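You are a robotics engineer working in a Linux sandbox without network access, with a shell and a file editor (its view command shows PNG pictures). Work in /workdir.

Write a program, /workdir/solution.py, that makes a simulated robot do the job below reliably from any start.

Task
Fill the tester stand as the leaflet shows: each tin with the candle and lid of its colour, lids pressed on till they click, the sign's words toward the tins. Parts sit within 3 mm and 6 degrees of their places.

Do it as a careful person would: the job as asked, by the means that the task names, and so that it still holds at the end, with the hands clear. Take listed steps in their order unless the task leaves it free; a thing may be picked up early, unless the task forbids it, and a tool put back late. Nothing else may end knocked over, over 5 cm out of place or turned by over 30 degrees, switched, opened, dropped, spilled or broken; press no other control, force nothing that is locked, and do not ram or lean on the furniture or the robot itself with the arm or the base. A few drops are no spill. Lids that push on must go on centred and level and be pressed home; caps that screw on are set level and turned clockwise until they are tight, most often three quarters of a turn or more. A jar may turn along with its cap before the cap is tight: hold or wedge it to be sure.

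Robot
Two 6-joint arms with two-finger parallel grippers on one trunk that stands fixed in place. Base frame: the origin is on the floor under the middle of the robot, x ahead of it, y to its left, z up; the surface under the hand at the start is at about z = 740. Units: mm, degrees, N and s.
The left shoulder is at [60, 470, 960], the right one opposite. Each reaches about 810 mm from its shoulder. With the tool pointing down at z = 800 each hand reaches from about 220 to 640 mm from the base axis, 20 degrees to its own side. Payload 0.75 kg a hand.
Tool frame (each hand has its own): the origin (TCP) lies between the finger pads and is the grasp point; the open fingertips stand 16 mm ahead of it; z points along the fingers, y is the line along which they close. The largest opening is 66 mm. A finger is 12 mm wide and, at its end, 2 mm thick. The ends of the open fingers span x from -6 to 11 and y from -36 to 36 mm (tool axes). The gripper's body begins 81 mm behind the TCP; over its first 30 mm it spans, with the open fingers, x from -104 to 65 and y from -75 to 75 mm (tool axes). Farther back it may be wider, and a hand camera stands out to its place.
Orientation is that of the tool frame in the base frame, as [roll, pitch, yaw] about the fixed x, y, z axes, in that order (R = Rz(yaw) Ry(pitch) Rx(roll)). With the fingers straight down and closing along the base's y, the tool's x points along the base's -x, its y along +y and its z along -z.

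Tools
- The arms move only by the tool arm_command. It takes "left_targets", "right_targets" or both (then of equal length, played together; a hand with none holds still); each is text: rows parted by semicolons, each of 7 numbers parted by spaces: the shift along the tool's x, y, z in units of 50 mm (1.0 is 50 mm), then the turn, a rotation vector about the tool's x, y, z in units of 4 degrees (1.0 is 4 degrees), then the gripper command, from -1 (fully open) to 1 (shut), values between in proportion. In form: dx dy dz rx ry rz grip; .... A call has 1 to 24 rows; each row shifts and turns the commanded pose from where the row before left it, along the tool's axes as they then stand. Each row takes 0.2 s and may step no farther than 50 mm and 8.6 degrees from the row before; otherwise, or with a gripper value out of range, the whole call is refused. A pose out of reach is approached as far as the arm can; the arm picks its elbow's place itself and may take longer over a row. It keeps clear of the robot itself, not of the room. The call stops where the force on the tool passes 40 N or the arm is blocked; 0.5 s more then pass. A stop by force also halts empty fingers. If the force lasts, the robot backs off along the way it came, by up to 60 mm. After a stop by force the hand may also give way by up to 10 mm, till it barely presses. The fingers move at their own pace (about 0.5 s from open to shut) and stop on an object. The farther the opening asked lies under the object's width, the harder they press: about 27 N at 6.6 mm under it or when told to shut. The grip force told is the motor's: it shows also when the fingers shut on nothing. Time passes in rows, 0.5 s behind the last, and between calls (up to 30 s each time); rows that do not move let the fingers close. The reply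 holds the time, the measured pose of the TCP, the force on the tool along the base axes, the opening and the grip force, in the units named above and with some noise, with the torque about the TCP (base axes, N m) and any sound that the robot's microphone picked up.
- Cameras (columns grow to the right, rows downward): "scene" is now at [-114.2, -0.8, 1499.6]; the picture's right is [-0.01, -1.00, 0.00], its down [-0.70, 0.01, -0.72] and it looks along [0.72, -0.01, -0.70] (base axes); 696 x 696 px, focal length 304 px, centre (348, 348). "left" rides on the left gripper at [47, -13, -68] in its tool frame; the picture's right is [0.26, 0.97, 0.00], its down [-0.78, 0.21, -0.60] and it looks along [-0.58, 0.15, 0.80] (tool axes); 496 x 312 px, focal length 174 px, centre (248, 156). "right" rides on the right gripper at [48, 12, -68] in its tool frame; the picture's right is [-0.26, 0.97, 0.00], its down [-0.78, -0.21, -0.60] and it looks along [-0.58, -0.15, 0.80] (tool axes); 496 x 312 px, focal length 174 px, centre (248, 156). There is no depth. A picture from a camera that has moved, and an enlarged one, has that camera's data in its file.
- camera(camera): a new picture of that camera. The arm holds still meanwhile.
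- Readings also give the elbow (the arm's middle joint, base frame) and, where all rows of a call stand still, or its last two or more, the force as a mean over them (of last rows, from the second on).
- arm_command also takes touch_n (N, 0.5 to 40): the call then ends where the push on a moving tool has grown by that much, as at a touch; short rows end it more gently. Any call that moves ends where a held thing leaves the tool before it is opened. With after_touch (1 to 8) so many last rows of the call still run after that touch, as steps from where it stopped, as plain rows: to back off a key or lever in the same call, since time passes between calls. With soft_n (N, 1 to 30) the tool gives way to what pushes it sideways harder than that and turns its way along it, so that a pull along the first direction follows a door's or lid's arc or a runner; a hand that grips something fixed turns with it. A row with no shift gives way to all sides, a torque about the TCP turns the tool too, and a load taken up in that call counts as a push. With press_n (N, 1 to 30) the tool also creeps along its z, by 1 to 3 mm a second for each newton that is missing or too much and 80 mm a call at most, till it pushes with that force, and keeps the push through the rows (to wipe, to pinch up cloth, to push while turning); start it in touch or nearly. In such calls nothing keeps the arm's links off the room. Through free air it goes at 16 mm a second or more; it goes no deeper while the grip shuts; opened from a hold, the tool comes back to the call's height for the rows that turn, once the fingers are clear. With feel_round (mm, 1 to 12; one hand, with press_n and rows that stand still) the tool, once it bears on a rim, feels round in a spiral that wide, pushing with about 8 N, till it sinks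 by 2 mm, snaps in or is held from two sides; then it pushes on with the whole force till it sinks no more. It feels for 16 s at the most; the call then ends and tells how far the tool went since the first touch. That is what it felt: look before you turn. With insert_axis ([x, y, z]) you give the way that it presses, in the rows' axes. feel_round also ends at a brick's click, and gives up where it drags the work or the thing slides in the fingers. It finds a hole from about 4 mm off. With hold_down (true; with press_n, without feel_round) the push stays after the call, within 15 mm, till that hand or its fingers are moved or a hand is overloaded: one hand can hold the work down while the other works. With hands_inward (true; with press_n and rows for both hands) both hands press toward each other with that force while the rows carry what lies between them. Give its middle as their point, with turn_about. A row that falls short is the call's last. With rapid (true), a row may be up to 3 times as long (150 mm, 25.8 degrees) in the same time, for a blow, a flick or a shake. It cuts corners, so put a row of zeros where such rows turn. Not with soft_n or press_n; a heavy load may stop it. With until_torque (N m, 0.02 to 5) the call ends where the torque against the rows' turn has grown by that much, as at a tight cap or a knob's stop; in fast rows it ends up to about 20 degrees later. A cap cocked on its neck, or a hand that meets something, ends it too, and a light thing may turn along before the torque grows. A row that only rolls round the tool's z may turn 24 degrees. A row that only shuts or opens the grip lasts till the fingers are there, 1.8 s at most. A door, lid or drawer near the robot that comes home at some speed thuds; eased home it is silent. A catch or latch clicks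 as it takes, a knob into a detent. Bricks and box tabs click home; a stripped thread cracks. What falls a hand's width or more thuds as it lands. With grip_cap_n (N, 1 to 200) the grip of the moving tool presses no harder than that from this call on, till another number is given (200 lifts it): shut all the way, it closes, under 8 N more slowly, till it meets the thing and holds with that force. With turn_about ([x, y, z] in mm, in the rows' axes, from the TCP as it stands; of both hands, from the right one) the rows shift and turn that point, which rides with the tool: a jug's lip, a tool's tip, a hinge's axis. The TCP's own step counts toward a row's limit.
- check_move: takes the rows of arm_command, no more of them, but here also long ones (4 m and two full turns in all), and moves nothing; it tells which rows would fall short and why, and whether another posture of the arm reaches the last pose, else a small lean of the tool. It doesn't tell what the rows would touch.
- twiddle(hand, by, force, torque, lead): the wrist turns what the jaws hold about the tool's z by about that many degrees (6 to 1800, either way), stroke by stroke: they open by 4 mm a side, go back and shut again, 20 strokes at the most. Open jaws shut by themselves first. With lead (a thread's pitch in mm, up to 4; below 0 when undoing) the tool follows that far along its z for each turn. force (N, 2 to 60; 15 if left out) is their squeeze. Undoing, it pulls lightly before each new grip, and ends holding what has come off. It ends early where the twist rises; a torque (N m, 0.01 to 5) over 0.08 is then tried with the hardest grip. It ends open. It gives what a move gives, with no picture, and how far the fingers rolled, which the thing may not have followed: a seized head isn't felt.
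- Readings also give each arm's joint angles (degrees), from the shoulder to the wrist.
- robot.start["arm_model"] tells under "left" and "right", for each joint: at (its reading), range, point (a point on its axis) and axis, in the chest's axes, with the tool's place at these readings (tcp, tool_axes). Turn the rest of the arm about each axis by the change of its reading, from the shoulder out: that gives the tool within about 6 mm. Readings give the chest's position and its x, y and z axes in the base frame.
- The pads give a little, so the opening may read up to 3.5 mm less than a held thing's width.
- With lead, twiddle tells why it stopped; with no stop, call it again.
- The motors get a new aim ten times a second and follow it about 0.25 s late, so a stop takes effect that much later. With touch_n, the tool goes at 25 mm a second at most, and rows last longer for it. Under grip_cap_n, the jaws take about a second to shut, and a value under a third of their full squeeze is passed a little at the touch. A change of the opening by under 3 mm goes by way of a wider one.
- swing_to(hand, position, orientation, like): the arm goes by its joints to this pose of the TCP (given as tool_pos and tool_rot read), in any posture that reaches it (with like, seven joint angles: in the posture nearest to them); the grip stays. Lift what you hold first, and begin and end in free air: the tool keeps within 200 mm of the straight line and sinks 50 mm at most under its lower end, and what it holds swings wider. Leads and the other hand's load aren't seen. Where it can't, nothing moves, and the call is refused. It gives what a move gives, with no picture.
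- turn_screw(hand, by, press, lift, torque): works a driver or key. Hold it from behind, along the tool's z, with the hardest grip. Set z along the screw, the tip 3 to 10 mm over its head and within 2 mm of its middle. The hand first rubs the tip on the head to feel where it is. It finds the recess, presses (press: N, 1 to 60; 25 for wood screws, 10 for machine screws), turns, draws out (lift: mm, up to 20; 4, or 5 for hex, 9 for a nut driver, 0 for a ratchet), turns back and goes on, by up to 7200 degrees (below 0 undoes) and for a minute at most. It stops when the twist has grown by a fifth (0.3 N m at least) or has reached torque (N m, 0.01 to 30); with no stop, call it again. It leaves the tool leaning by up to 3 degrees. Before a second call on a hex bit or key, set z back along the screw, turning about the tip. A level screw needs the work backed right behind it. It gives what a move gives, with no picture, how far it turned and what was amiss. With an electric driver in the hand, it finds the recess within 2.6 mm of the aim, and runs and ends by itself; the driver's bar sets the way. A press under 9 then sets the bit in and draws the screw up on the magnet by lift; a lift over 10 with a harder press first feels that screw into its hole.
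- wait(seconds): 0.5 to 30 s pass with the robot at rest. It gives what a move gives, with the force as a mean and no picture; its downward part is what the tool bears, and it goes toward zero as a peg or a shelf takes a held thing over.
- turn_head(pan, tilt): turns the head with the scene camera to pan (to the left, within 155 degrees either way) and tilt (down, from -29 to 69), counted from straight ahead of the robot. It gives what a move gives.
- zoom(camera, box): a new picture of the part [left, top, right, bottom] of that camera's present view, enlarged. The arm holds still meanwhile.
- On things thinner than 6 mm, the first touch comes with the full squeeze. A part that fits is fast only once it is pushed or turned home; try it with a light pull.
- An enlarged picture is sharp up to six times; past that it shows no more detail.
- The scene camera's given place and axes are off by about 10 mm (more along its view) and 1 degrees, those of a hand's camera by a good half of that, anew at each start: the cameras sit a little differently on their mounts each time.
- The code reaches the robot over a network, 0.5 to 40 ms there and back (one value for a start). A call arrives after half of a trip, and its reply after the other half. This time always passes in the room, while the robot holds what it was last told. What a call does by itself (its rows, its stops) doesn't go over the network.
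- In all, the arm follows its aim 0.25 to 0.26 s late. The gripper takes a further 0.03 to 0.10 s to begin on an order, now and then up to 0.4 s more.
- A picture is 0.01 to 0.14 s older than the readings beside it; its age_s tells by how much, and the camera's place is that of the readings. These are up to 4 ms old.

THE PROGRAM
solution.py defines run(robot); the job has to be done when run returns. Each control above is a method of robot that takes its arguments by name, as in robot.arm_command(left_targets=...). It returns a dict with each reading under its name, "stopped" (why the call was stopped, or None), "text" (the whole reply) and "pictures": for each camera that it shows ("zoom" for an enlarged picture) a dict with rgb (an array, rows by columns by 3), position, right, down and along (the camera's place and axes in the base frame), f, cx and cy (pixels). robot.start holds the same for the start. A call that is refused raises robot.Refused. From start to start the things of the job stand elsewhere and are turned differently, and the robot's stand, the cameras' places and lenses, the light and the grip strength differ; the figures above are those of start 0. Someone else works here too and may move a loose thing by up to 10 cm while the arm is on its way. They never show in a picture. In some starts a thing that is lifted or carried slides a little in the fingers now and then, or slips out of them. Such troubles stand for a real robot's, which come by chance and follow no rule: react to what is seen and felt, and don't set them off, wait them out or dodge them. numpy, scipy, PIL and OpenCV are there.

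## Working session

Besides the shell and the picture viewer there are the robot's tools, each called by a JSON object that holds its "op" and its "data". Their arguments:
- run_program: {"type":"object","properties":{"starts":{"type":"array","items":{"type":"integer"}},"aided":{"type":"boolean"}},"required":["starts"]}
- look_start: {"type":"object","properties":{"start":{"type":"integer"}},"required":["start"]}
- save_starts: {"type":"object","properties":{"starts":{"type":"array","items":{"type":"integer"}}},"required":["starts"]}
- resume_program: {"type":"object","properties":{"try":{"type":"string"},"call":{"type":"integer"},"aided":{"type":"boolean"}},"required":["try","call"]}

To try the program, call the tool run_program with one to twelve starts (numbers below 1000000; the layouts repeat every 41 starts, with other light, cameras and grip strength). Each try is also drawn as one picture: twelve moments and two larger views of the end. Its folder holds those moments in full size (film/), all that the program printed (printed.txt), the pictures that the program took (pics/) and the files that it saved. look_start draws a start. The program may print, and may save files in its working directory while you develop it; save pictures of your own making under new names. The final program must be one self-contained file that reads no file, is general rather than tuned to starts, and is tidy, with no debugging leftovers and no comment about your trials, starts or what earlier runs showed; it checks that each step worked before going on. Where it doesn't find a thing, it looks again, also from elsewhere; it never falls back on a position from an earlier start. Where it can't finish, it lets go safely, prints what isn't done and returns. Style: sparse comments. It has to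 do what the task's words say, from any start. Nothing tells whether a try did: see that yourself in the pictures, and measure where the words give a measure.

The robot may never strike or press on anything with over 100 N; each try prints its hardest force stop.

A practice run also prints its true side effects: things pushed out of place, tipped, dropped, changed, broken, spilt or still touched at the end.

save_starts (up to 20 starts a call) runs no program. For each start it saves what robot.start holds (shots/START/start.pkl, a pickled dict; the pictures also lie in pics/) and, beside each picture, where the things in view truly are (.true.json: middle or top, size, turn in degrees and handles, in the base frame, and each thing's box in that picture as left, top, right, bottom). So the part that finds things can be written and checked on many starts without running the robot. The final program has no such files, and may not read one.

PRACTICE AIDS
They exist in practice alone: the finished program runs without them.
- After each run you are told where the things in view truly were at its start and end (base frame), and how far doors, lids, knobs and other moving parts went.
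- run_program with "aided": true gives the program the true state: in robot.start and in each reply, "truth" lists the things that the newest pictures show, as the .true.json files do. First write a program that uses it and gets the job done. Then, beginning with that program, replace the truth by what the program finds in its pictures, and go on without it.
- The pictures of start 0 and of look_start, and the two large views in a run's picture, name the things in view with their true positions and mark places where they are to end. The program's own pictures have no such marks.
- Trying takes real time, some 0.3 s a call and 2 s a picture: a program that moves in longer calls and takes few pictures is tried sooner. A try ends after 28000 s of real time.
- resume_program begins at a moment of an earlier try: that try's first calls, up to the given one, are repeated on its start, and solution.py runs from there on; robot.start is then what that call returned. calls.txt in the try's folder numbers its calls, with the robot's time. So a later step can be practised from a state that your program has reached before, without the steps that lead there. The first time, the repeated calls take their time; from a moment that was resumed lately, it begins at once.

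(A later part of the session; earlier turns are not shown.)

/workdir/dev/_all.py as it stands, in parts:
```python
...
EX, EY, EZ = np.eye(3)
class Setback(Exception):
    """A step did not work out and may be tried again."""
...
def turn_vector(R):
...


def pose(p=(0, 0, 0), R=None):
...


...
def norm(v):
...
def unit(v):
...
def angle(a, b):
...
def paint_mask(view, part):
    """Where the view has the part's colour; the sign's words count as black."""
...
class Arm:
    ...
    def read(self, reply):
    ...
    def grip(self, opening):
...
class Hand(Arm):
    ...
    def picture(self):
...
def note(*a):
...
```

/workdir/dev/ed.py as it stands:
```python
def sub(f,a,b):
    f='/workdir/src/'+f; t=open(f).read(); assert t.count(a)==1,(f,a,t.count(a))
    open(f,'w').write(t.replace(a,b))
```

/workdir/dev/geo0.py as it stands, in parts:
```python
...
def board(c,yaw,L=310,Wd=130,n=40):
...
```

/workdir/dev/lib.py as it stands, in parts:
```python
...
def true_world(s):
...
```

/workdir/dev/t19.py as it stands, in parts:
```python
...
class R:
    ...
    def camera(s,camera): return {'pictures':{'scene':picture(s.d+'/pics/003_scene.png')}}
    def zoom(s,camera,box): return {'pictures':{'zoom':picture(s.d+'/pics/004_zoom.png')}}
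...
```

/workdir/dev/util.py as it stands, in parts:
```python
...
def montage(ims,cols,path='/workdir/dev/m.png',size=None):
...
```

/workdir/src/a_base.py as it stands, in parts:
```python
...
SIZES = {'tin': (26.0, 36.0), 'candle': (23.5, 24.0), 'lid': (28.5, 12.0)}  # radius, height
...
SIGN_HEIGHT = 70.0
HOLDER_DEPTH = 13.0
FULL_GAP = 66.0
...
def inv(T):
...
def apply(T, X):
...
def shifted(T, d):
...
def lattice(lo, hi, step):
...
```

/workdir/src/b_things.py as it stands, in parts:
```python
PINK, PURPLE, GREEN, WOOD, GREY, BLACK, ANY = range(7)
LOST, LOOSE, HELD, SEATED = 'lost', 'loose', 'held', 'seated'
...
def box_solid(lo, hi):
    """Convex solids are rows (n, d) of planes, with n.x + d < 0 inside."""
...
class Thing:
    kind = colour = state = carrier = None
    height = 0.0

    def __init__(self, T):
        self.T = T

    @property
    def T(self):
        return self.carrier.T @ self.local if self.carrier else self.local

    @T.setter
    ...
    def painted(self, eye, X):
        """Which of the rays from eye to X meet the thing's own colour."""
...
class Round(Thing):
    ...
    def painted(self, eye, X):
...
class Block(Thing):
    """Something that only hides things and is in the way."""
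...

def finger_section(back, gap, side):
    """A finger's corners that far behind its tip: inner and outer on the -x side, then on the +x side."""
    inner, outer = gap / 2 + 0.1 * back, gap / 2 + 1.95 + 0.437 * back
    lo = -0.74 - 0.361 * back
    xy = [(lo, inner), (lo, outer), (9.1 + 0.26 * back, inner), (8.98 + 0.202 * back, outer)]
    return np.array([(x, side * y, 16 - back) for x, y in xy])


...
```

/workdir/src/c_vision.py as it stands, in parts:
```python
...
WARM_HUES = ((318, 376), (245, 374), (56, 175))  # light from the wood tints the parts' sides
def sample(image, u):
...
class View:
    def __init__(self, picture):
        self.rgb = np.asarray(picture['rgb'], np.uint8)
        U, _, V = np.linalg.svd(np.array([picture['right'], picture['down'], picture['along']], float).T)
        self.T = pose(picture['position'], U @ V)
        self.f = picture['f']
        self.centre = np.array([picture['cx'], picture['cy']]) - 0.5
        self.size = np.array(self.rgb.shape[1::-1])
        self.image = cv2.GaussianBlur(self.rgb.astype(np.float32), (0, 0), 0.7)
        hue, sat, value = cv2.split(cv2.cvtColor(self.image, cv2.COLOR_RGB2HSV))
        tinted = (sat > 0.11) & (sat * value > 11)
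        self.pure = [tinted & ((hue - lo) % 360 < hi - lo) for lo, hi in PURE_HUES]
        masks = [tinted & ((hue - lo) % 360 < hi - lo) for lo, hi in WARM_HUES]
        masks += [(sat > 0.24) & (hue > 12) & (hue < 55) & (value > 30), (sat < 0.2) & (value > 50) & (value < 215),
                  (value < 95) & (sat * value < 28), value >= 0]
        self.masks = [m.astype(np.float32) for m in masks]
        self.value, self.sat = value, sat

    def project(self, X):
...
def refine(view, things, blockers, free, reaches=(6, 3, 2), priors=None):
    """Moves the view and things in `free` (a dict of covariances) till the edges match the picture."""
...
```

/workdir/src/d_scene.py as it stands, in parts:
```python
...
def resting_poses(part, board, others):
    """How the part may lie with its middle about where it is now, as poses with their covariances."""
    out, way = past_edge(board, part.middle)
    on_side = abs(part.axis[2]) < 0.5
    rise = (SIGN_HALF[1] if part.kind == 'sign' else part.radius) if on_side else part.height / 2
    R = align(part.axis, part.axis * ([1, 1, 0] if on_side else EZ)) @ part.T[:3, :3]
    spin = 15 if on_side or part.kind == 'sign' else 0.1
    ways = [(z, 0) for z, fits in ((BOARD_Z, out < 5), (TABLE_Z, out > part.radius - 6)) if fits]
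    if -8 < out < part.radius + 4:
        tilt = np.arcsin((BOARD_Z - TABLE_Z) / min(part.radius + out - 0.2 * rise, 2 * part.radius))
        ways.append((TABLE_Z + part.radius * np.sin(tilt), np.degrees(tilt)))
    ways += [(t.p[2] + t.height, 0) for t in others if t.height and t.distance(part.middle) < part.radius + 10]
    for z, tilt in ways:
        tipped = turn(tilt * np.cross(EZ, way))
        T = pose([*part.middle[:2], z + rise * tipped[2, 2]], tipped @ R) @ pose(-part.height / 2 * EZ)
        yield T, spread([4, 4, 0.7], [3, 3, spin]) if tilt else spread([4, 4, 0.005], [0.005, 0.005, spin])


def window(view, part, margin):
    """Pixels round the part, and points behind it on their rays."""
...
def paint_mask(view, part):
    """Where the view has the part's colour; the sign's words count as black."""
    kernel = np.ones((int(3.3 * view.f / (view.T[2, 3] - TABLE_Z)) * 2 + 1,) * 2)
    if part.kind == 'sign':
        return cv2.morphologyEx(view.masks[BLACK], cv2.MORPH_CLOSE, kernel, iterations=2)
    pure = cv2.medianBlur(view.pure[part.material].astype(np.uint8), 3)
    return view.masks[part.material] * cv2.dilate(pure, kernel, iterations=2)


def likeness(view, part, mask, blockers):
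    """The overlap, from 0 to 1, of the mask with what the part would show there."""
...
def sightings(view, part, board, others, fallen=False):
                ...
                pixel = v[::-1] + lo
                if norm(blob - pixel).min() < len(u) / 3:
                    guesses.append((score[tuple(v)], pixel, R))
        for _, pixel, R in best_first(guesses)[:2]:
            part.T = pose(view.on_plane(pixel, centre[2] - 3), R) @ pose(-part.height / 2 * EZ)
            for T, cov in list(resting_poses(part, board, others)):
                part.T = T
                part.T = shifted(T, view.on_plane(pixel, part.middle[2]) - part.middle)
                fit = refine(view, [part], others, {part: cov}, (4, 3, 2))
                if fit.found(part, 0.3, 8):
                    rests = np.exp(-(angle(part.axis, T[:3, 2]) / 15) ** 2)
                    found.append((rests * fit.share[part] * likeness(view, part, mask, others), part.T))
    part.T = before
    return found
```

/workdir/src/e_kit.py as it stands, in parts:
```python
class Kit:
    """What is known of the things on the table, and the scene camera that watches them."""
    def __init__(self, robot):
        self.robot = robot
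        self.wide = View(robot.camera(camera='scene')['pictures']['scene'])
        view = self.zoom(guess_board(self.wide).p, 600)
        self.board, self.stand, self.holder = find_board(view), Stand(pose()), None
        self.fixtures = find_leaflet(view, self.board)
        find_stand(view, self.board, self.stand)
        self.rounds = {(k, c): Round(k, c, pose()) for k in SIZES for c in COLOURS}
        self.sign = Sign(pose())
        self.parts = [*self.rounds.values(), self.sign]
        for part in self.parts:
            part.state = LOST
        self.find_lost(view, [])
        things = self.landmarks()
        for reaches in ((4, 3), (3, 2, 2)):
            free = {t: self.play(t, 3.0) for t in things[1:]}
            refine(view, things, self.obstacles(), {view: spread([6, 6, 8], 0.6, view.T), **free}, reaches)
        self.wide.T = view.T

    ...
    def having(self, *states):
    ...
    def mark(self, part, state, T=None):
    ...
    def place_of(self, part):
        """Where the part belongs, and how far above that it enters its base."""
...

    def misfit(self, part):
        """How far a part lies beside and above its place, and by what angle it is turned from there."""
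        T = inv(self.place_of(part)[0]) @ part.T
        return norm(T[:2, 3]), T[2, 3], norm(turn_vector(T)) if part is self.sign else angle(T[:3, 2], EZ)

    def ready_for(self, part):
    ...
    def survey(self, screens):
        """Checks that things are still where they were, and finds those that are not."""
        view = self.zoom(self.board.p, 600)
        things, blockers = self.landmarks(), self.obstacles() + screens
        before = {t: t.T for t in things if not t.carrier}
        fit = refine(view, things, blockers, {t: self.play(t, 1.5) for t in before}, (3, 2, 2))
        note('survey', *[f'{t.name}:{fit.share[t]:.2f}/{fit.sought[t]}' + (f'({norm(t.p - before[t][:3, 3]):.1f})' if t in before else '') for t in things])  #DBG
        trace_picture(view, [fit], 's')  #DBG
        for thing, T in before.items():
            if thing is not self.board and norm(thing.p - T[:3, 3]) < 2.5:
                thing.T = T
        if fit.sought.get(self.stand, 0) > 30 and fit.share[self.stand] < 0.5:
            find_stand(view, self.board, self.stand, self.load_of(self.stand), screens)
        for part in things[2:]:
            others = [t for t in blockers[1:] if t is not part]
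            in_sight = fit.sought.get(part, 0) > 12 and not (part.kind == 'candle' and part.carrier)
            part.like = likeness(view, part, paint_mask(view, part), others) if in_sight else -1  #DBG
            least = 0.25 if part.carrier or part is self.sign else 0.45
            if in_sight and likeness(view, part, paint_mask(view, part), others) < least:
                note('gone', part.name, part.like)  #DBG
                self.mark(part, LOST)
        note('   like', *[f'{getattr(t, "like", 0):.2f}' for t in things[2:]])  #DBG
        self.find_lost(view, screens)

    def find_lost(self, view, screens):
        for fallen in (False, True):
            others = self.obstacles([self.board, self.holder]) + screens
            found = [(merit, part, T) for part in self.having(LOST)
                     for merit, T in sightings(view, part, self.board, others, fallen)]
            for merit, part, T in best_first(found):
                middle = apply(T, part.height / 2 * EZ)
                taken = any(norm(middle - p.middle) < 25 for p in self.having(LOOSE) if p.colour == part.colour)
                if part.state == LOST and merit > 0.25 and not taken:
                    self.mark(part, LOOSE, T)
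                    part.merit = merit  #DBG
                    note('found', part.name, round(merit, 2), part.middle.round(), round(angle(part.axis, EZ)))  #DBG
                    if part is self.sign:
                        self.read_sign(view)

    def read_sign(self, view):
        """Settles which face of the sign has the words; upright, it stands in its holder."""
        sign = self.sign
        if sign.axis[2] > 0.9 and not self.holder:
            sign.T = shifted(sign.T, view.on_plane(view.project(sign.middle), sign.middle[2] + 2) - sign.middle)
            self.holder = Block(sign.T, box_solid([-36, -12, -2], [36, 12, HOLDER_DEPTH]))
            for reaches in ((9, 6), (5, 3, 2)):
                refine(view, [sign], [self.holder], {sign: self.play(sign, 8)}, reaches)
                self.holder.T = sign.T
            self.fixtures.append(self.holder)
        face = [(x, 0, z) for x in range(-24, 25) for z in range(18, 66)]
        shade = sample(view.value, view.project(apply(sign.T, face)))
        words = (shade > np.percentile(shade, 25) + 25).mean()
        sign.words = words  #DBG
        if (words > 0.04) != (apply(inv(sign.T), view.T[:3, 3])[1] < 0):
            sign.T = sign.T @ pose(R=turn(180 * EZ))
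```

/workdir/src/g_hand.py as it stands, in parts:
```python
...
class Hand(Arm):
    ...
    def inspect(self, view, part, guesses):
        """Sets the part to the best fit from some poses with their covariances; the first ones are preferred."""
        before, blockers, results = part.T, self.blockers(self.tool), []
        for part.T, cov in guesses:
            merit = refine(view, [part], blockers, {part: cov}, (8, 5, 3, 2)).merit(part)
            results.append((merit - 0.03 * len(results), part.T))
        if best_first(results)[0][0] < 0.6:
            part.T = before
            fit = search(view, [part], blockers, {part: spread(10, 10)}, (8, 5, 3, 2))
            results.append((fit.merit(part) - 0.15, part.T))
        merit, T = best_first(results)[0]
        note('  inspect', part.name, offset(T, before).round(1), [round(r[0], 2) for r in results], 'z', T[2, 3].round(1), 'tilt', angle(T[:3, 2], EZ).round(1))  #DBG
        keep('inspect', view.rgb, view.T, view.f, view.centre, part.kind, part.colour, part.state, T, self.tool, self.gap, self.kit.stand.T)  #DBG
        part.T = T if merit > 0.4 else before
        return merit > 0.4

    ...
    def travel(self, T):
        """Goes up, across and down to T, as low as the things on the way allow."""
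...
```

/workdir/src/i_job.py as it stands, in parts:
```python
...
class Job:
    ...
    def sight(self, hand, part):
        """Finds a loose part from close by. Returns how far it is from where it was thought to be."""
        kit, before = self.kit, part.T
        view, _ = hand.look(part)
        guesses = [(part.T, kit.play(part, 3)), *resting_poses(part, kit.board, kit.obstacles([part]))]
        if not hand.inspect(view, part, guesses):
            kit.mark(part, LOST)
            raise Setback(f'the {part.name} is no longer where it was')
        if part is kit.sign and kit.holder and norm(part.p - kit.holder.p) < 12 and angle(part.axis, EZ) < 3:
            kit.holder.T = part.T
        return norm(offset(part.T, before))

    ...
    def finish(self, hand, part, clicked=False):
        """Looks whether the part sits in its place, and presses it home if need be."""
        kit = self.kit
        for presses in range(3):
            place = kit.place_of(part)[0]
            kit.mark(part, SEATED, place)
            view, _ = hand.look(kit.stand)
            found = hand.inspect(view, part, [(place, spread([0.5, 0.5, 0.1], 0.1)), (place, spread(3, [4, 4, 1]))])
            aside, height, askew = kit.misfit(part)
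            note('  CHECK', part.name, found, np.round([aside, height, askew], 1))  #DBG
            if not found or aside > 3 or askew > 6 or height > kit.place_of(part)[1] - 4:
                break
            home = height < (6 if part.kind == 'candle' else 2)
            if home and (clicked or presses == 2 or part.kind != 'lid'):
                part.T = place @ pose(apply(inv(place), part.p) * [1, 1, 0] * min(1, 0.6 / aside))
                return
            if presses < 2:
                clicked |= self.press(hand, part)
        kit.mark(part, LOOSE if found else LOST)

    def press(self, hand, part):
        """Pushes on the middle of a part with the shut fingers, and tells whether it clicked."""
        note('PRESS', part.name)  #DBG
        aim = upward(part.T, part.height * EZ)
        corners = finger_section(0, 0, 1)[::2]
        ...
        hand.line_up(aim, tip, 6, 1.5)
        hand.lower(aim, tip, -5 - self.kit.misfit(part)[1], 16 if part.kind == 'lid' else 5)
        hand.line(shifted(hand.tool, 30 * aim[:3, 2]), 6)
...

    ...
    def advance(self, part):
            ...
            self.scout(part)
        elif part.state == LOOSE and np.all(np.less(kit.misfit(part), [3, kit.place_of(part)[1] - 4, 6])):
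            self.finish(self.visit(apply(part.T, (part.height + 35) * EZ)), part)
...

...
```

```bash
cd /workdir/dev; python3 st.py 026 22
```

```text
026_start9 313 calls; like [0.56, 0.57, 0.57] | 116 held[-0.4 0.3 3.7 -1 -0.9 0.1]0.97; 190 look ['20', '0.17']; 270 felt -0.5 0.5 h1.2; 293 held[1.3 0.5 0.1 0.3 4.9 0.6]0.79
026_start10 321 calls; like [0.54, 0.56, 0.57] | 82 look ['0', '0.0']; 94 felt -0.4 -2.7 h0.0; 161 relay green candle; 240 inspect purple lid 0.51; 281 felt 2.1 -0.4 h-1.1; 315 felt 1.3 -3.2 h-1.1
026_start11 304 calls; like [0.32, 0.71, 0.74] | 
026_start16 344 calls; like [0.52, 0.52, 0.55] | 53 look ['0', '0.0']; 202 relay pink lid; 341 CHECK sign True [ 1.8 -2.6 1. ]
026_start23 390 calls; like [0.1, 0.1, 0.11] | 35 felt -0.6 -0.1 h-0.2; 60 look ['21', '0.3']; 72 felt 2.3 -0.3 h1.3; 90 relay green tin; 215 look ['0', '0.0']; 293 CHECK pink lid True [ 0.5 -0.1 3.3]; 380 gone sign 0.0976890756302521; 381 SCOUT sign; 383 CHECK sign True [ 1.4 -1.6 0.8]; 385 gone sign 0.10144927536231885; 386 SCOUT sign; 388 CHECK sign True [ 1.3 -2.1 1. ]; 390 gone sign 0.10538116591928251
026_start24 303 calls; like [0.38, 0.55, 0.56] | 81 look ['0', '0.0']; 297 felt 1.1 -1.4 h-2.4; 300 CHECK sign True [ 1.1 -1.7 0.6]
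026_start28 363 calls; like [0.53, 0.55, 0.57] | 94 relay green tin; 180 relay purple candle
026_start29 380 calls; like [0.01, 0.01, 0.01] | 125 CHECK pink candle True [1.6 5.6 6.9]; 139 SETBACK the fingers did not close on the pink candle; 142 found pink candle 0.27 [ 656. -542. 752.] 0; 150 look ['24', '0.18']; 150 inspect pink candle 0.18; 150 SETBACK the pink candle is no longer where it was; 153 found pink candle 0.25 [ 645. -537. 764.] 90; 155 look ['133', '0.47']; 155 inspect pink candle 0.12; 155 SETBACK the pink candle is no longer where it was; 158 found pink candle 0.25 [ 659. -544. 752.] 0; 160 look ['18', '0.14']; 160 inspect pink candle 0.25; 160 SETBACK the pink candle is no longer where it was; 163 found pink candle 0.27 [ 659. -544. 752.] 0; 165 look ['21', '0.17']; 165 inspect pink candle 0.2; 165 SETBACK the pink candle is no longer where it was; 168 SCOUT pink candle; 292 relay green lid; 364 felt 2.0 2.3 h-0.2; 370 gone sign 0.0061162079510703364
```

```bash
cd /workdir/dev; python3 brief.py 026_start29 112 140 mv,look,like,survey | cut -c1-220; python3 - <<'E'
from util import *
r=lambda s:cv2.imread(glob.glob('../runs/'+s)[0])[...,::-1]
montage([r('026_start29/v0125*'),r('026_start29/v0170*'),r('026_start29/v0370*')[200:500,100:600],r('026_start23/v0380*')[250:550,100:600],r('026_start29/v0142*')[200:500,196:696],r('026_start16/v0341*')],2,size=(700,440))
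E
```

```text
113 held [0.6 0 0 0 0.7 0] [0.77, 0.99, 0.94]
115 held [0.1 0 -0.1 -0.1 0.1 0] [0.92, 0.99, 0.94]
115 askew [0.08 -0.03 0.23]
115 line_up 1.1 -1.4 8.1; -1.8 -1.5 1.1; -1.1 0.3 -2.0; 0.2 -1.0 -2.7; -0.4 0.6 -2.8;
120 lower 0.6 -0.0 29.4 29.7 2.5; -1.2 -0.1 24.2 25.9 1.2; -0.6 0.1 21.8 21.9 1.4;
122 lowered 21.8 
125 inspect pink candle [-1.3 1 5.6 -4.2 -5.6 0] [0.86, 0.87] z 769.6 tilt 6.9
125 CHECK pink candle True [1.6 5.6 6.9]
126 PICK pink candle left 10
128 inspect pink candle [-3.1 2.4 9.3 4.1 5.7 -0] [0.41, -0.03, -0.06, 0.12, 0.72] z 778.9 tilt 0.1
129 PICK pink candle left 10
131 inspect pink candle [0 0 0 0 0 0] [0.87, -0.03, -0.06, 0.17] z 778.9 tilt 0.1
133 inspect pink candle [0 0 0 0 0 -0] [0.84, -0.03, -0.06, 0.2] z 778.9 tilt 0.1
133 line_up -1.6 -0.8 6.0; -0.8 -0.9 -0.5; -0.8 -0.9 14.2; 1.2 0.3 9.2; -0.3 0.6 0.4;
137 inspect pink candle [0 0 0 0 0 0] [0.83, -0.03, -0.06, 0.0] z 778.9 tilt 0.1
138 gripped 50.9 [-0.12 0 0.36]
139 SETBACK the fingers did not close on the pink candle
```

View /workdir/dev/m.png

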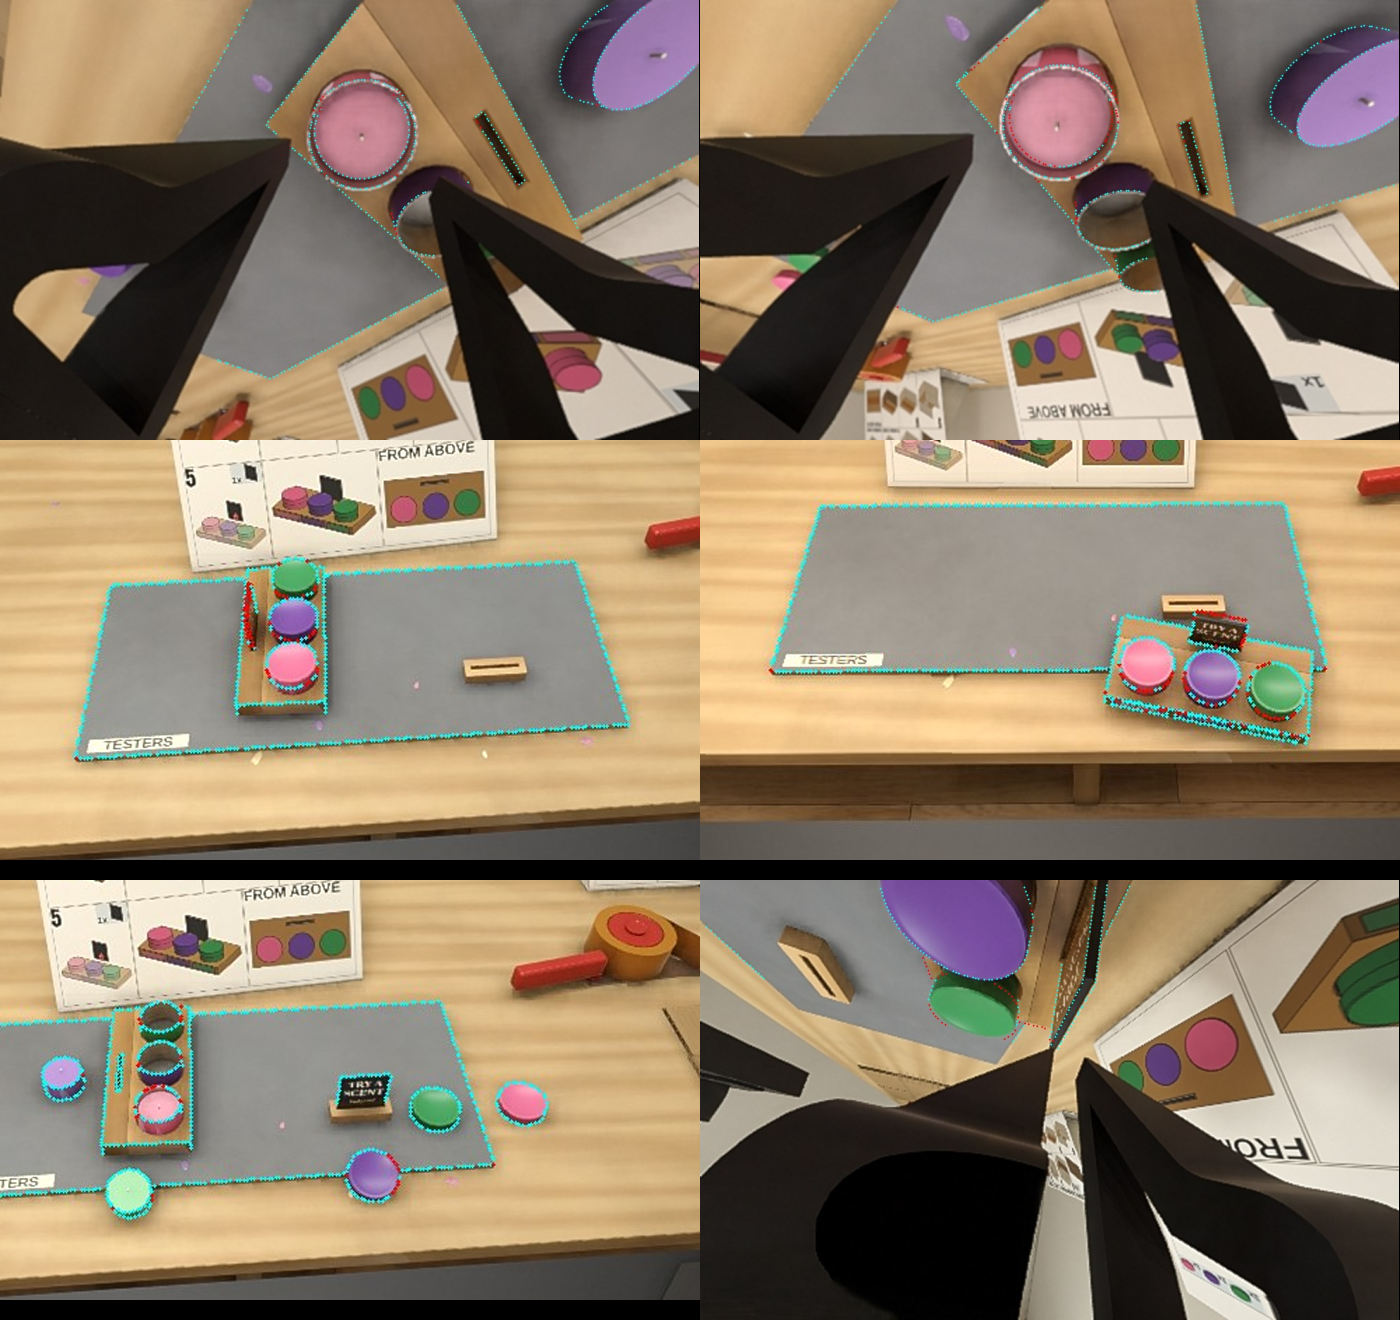

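```bash
cd /workdir/dev; python3 - <<'E'
from ed import sub
sub('b_things.py','''def finger_section(''','''def holder_under(sign):
    return Block(sign.T, box_solid([-36, -12, -HOLDER_FLOOR], [36, 12, HOLDER_DEPTH]))


def finger_section(''')
sub('a_base.py','HOLDER_DEPTH = 13.0','HOLDER_FLOOR, HOLDER_DEPTH = 2.0, 13.0')
sub('d_scene.py','''if on_side else part.height / 2
''','''if on_side else part.height / 2
    rise += HOLDER_FLOOR * (part.kind == 'sign' and not on_side)
''')
sub('d_scene.py','''                fit = refine(view, [part], others, {part: cov}, (4, 3, 2))
''','''                for reaches in ((5, 4), (3, 2)):
                    blockers = others + [holder_under(part)] * (part.kind == 'sign' and not fallen)
                    fit = refine(view, [part], blockers, {part: cov}, reaches)
''')
sub('d_scene.py','likeness(view, part, mask, others), part.T))','likeness(view, part, mask, blockers), part.T))')
sub('d_scene.py','cv2.morphologyEx(view.masks[BLACK], cv2','cv2.morphologyEx(view.masks[DARK], cv2')
t=open('../src/e_kit.py').read()
a=t.index("            sign.T = shifted(sign.T, view.on_plane"); b=t.index("            self.fixtures.append(self.holder)")
open('../src/e_kit.py','w').write(t[:a]+"            self.holder = holder_under(sign)\n"+t[b:])
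sub('b_things.py','PINK, PURPLE, GREEN, WOOD, GREY, BLACK, ANY = range(7)','PINK, PURPLE, GREEN, WOOD, GREY, BLACK, DARK, ANY = range(8)')
sub('c_vision.py','(value < 95) & (sat * value < 28), value','(value < 95) & (sat * value < 28), (value < 70) & ~self.pure[PURPLE] & ~self.pure[GREEN], value')
E
python3 t19.py; cat > t20.py <<'E'
from t19 import *
ims=[]
for d in sorted(glob.glob('../runs/02[56]*'))+['../runs/008_start28']:
    K=Kit(R(d)); v=K.zoom(K.board.p,600); s=int(d.split('start')[1]); W=true_world(s); G=K.board.T@inv(W[0].T)
    w=View(picture(sorted(glob.glob(d+'/pics/*zoom.png'))[-2])); w.T=v.T
    face=[(x,0,z) for x in range(-24,25) for z in range(40,66)]
    o=[]
    for vv,T in ((v,G@W[2].T),(w,K.place_of(K.sign)[0])):
        u=vv.project(apply(T,face)); o+=[np.percentile(sample(vv.value,u),[10,40,70]).round(),np.percentile(sample(vv.value*vv.sat,u),[40]).round()]
    u=v.project(apply(K.board.T,lattice([-300,-120,0],[300,120,0],10))); print(d[8:],*o,'board',np.percentile(sample(v.value,u),[10,50]).round(),end=' pink sat')
    for k in SIZES:
        p=K.rounds[k,'pink']; u,X=window(v,p,2); print('',np.percentile(sample(v.sat,u).ravel()[p.painted(v.T[:3,3],X)],70).round(2),end='')
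    m=v.pure[0][200:330,480:]; print(' red',np.percentile(v.sat[200:330,480:][m],[10,30]).round(2) if m.any() else '')
E
python3 t20.py
```

```text
026_start9 0.77/3 0.75/2 0.70/1 0.86/3 0.91/3 0.84/4 0.95/3 0.74/3 0.93/1 0.75/1 yaw -0
026_start29 0.73/1 0.75/3 0.79/1 0.89/4 0.92/3 0.79/3 0.93/1 0.72/1 0.93/1 0.72/1 yaw 1
026_start28 0.74/1 0.72/3 0.78/2 0.87/3 0.90/3 0.88/3 0.84/1 0.86/1 0.93/1 0.76/0 yaw 1
026_start24 0.79/1 0.85/1 0.79/2 0.86/3 0.93/3 0.93/3 0.89/1 0.68/1 0.90/1 0.74/1 yaw 2
026_start23 0.68/2 0.84/2 0.73/2 0.90/3 0.88/4 0.95/4 0.82/1 0.34/2 0.85/1 0.71/2 yaw 0
026_start16 0.73/4 0.86/5 0.83/3 0.59/6 0.92/4 0.81/3 0.81/2 0.83/1 0.89/1 0.77/1 yaw -0
026_start11 0.76/2 0.87/1 0.88/1 0.89/4 0.94/3 0.93/3 0.96/1 0.95/1 0.93/1 0.76/0 yaw 0
026_start10 0.66/4 0.66/3 0.90/3 0.86/4 0.93/4 0.91/4 0.80/1 0.70/1 0.83/1 0.77/1 yaw 0
025_start3 0.68/1 0.71/3 0.83/2 0.94/3 0.90/4 0.93/4 0.97/1 0.88/1 0.72/0 0.75/1 yaw 0
025_start20 0.82/2 0.66/1 0.70/2 0.90/4 0.92/3 0.92/3 0.79/1 0.72/1 0.98/1 0.73/1 yaw 2
025_start0 0.74/2 0.57/1 0.84/1 0.85/3 0.88/3 0.88/3 0.88/1 0.94/1 0.88/1 0.76/1 yaw 0
019_start2 0.85/2 0.79/2 0.70/2 0.87/3 0.86/3 0.90/3 0.75/3 LOST 0.91/0 0.75/1 yaw 2
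017_start5 0.74/2 0.83/1 0.82/1 0.83/3 0.95/4 0.88/3 0.92/1 0.96/1 0.92/1 0.74/0 yaw 0
008_start7 0.73/1 0.73/1 0.73/1 0.88/3 0.95/4 0.88/4 0.86/1 0.74/1 0.92/1 0.74/1 yaw 0
008_start13 0.80/1 0.79/1 0.83/1 0.88/4 0.88/3 0.84/3 0.79/1 0.77/1 0.86/2 0.74/0 yaw 0
025_start0 [30. 40. 70.] [8.] [39. 52. 74.] [22.] board [ 98. 132.] pink sat 0.58 0.25 0.48 red [0.73 0.75]
025_start20 [ 35.  62. 102.] [10.] [39. 40. 50.] [9.] board [108. 145.] pink sat 0.54 0.34 0.47 red [0.72 0.74]
025_start24 [34. 56. 94.] [11.] [153. 154. 222.] [6.] board [119. 150.] pink sat 0.56 0.27 0.46 red [0.72 0.73]
025_start3 [32. 55. 94.] [9.] [44. 65. 97.] [25.] board [108. 141.] pink sat 0.57 0.24 0.5 red [0.73 0.74]
026_start10 [31. 42. 77.] [9.] [37. 53. 78.] [23.] board [113. 143.] pink sat 0.55 0.27 0.47 red [0.74 0.76]
026_start11 [34. 47. 80.] [8.] [ 72.  81. 133.] [44.] board [127. 147.] pink sat 0.58 0.36 0.5 red [0.47 0.6 ]
026_start16 [31. 41. 69.] [9.] [41. 57. 84.] [27.] board [105. 140.] pink sat 0.59 0.25 0.49 red [0.74 0.76]
026_start23 [ 49.  70. 105.] [26.] [ 70.  87. 104.] [31.] board [127. 157.] pink sat 0.58 0.28 0.48 red [0.44 0.55]
026_start24 [34. 55. 91.] [11.] [45. 67. 97.] [29.] board [119. 150.] pink sat 0.56 0.27 0.46 red [0.71 0.73]
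026_start28 [31. 52. 87.] [9.] [42. 64. 95.] [22.] board [ 99. 126.] pink sat 0.51 0.34 0.47 red [0.42 0.73]
026_start29 [ 37.  66. 102.] [11.] [ 71. 101. 116.] [51.] board [116. 147.] pink sat 0.51 0.34 0.49 red [0.73 0.75]
026_start9 [35. 64. 98.] [15.] [33. 34. 37.] [8.] board [ 99. 136.] pink sat 0.56 0.29 0.49 red [0.42 0.74]
008_start28 [32. 58. 89.] [10.] [116. 127. 181.] [4.] board [101. 126.] pink sat 0.51 0.33 0.47 red [0.73 0.75]
```

```bash
cd /workdir/dev; python3 - <<'E'
from ed import sub
sub('c_vision.py','''        masks = [tinted & ((hue - lo) % 360 < hi - lo) for lo, hi in WARM_HUES]
''','''        self.pure[PINK] &= sat < 0.67
        dark = (value < 0.45 * np.median(value)) & ~self.pure[PURPLE] & ~self.pure[GREEN]
        masks = [tinted & ((hue - lo) % 360 < hi - lo) for lo, hi in WARM_HUES]
''')
sub('c_vision.py','(value < 70) & ~self.pure[PURPLE] & ~self.pure[GREEN], value','dark, value')
sub('b_things.py','''    height = 0.0
''','''    height, likeness = 0.0, 1.0
''')
t=open('../src/e_kit.py').read()
a=t.index("            others = [t for t in blockers[1:] if t is not part]"); b=t.index("        self.find_lost(view, screens)\n\n")
open('../src/e_kit.py','w').write(t[:a]+'''            if fit.sought.get(part, 0) > 12 and not (part.kind == 'candle' and part.carrier):
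                least = min(0.25 if part.carrier else 0.45, 0.7 * part.likeness - 0.05)
                part.likeness = likeness(view, part, paint_mask(view, part), [t for t in blockers[1:] if t is not part])
                if part.likeness < least:
                    note('gone', part.name, part.likeness)  #DBG
                    self.mark(part, LOST)
        note('   like', *[f'{t.likeness:.2f}' for t in things[2:]])  #DBG
'''+t[b:])
sub('e_kit.py','''                taken = any(norm(middle - p.middle) < 25 for p in self.having(LOOSE) if p.colour == part.colour)
                if part.state == LOST and merit > 0.25 and not taken:
                    self.mark(part, LOOSE, T)
''','''                taken = any(norm(middle - p.middle) < 25 for p in self.having(LOOSE) if p.colour == part.colour)
                doubts = sum(p is part and norm(middle - where) < 30 for p, where in self.misses)
                if part.state == LOST and merit > 0.3 + 0.15 * doubts and not taken:
                    self.mark(part, LOOSE, T)
                    part.likeness = merit
''')
sub('e_kit.py','''        self.robot = robot
''','''        self.robot, self.misses = robot, []
''')
sub('i_job.py','''            kit.mark(part, LOST)
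            raise Setback(f'the {part.name} is no longer''','''            kit.mark(part, LOST)
            kit.misses.append((part, part.middle))
            raise Setback(f'the {part.name} is no longer''')
sub('g_hand.py','''            results.append((merit - 0.03 * len(results), part.T))
''','''            results.append((min(merit, 0.85) - 0.05 * bool(results), part.T))
''')
sub('e_kit.py','''    def misfit(self, part):
        """How far a part lies beside and above its place, and by what angle it is turned from there."""
        T = inv(self.place_of(part)[0]) @ part.T
        return norm(T[:2, 3]), T[2, 3], norm(turn_vector(T)) if part is self.sign else angle(T[:3, 2], EZ)
''','''    def above_seat(self, part):
        """How far the part still has to go down; infinitely far unless it has entered its place squarely."""
        place, entry = self.place_of(part)
        T = inv(place) @ part.T
        askew = norm(turn_vector(T)) if part is self.sign else angle(T[:3, 2], EZ)
        self.misfit = np.round([norm(T[:2, 3]), T[2, 3], askew], 1)  #DBG
        slack = 2.5 if part.kind == 'candle' else 1
        return T[2, 3] if T[2, 3] < entry - 4 * slack and norm(T[:2, 3]) < 3.5 * slack and askew < 6 * slack else np.inf
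''')
sub('i_job.py','''            aside, height, askew = kit.misfit(part)
            note('  CHECK', part.name, found, np.round([aside, height, askew], 1))  #DBG
            if not found or aside > 3 or askew > 6 or height > kit.place_of(part)[1] - 4:
                break
''','''            height = kit.above_seat(part)
            note('  CHECK', part.name, found, kit.misfit)  #DBG
            if not found or height == np.inf:
                break
''')
sub('i_job.py','''                part.T = place @ pose(apply(inv(place), part.p) * [1, 1, 0] * min(1, 0.6 / aside))
''','''                aside = apply(inv(place), part.p) * [1, 1, 0]
                part.T = place @ pose(unit(aside) * min(norm(aside), 0.6))
''')
sub('i_job.py','-5 - self.kit.misfit(part)[1]','-5 - self.kit.above_seat(part)')
sub('i_job.py','np.all(np.less(kit.misfit(part), [3, kit.place_of(part)[1] - 4, 6]))','kit.above_seat(part) < np.inf')
E
cat > drop.py <<'E'
_put = Job.put
_dropped = set()
def put(self, hand, part, grasp, spot):
    rng = np.random.default_rng(int(abs(part.p[0]) * 1000))
    if part not in _dropped and rng.random() < (0.8 if part.kind == 'sign' else 0.5):
        T = self.kit.place_of(part)[0] @ pose((self.kit.place_of(part)[1] + 28) * EZ) if spot is None else shifted(spot, 28 * EZ)
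        follow = hand.follow
        share = rng.uniform(0.05, 1.1)
        hand.follow = lambda path: follow(path[:max(1, int(share * len(path)))])
        hand.travel(T @ grasp)
        del hand.follow
        hand.grip(hand.gap + 7)
        hand.robot.wait(seconds=1.5)
        hand.grip(0)
        r = hand.robot.camera(camera='scene')
        tr = [t for t in (r['truth']['things'] if isinstance(r['truth'], dict) and 'things' in r['truth'] else r['truth']) if isinstance(t, dict) and t['name'].replace(' tester', '').replace('scent ', '') == part.name]
        note('NOTE DROP', part.name, round(share, 1), [(t['centre'], t.get('tilt')) for t in tr])
        _dropped.add(part)
        raise Setback('dropped')
    _dropped.add(part)
    _put(self, hand, part, grasp, spot)
Job.put = put
print = lambda *a: note('print', *a)
E
python3 t19.py 026 | cut -c1-110;  python3 build.py drop.py; grep -rn "truth" p_*.py | head -3
```

```text
026_start9 0.77/3 0.75/2 0.70/1 0.86/3 0.91/3 0.84/4 0.95/3 0.74/3 0.93/1 0.78/1 yaw -0
026_start29 0.73/1 0.75/3 0.79/1 0.89/4 0.92/3 0.79/3 0.93/1 0.72/1 0.93/1 0.77/1 yaw 1
026_start28 0.74/1 0.72/3 0.78/2 0.87/3 0.90/3 0.88/3 0.84/1 0.86/1 0.93/1 0.77/0 yaw 1
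026_start24 0.79/1 0.85/1 0.79/2 0.86/3 0.93/3 0.93/3 0.89/1 0.68/1 0.90/1 0.76/1 yaw 2
026_start23 0.68/2 0.84/2 0.73/2 0.90/3 0.88/4 0.95/4 0.82/1 0.34/2 0.85/1 0.79/2 yaw -0
026_start16 0.73/4 0.86/5 0.83/3 0.59/6 0.92/4 0.81/3 0.81/2 0.83/1 0.89/1 0.80/1 yaw 0
026_start11 0.76/2 0.87/1 0.88/1 0.89/4 0.94/3 0.93/3 0.96/1 0.95/1 0.93/1 0.79/0 yaw 0
026_start10 0.66/4 0.66/3 0.90/3 0.86/4 0.93/4 0.91/4 0.80/1 0.70/1 0.83/1 0.81/1 yaw 0
1767 lines
p_scene.py:6:    v=View(P[0]); b=[t for t in robot.start['truth'] if 'board' in t['name']][0]
```

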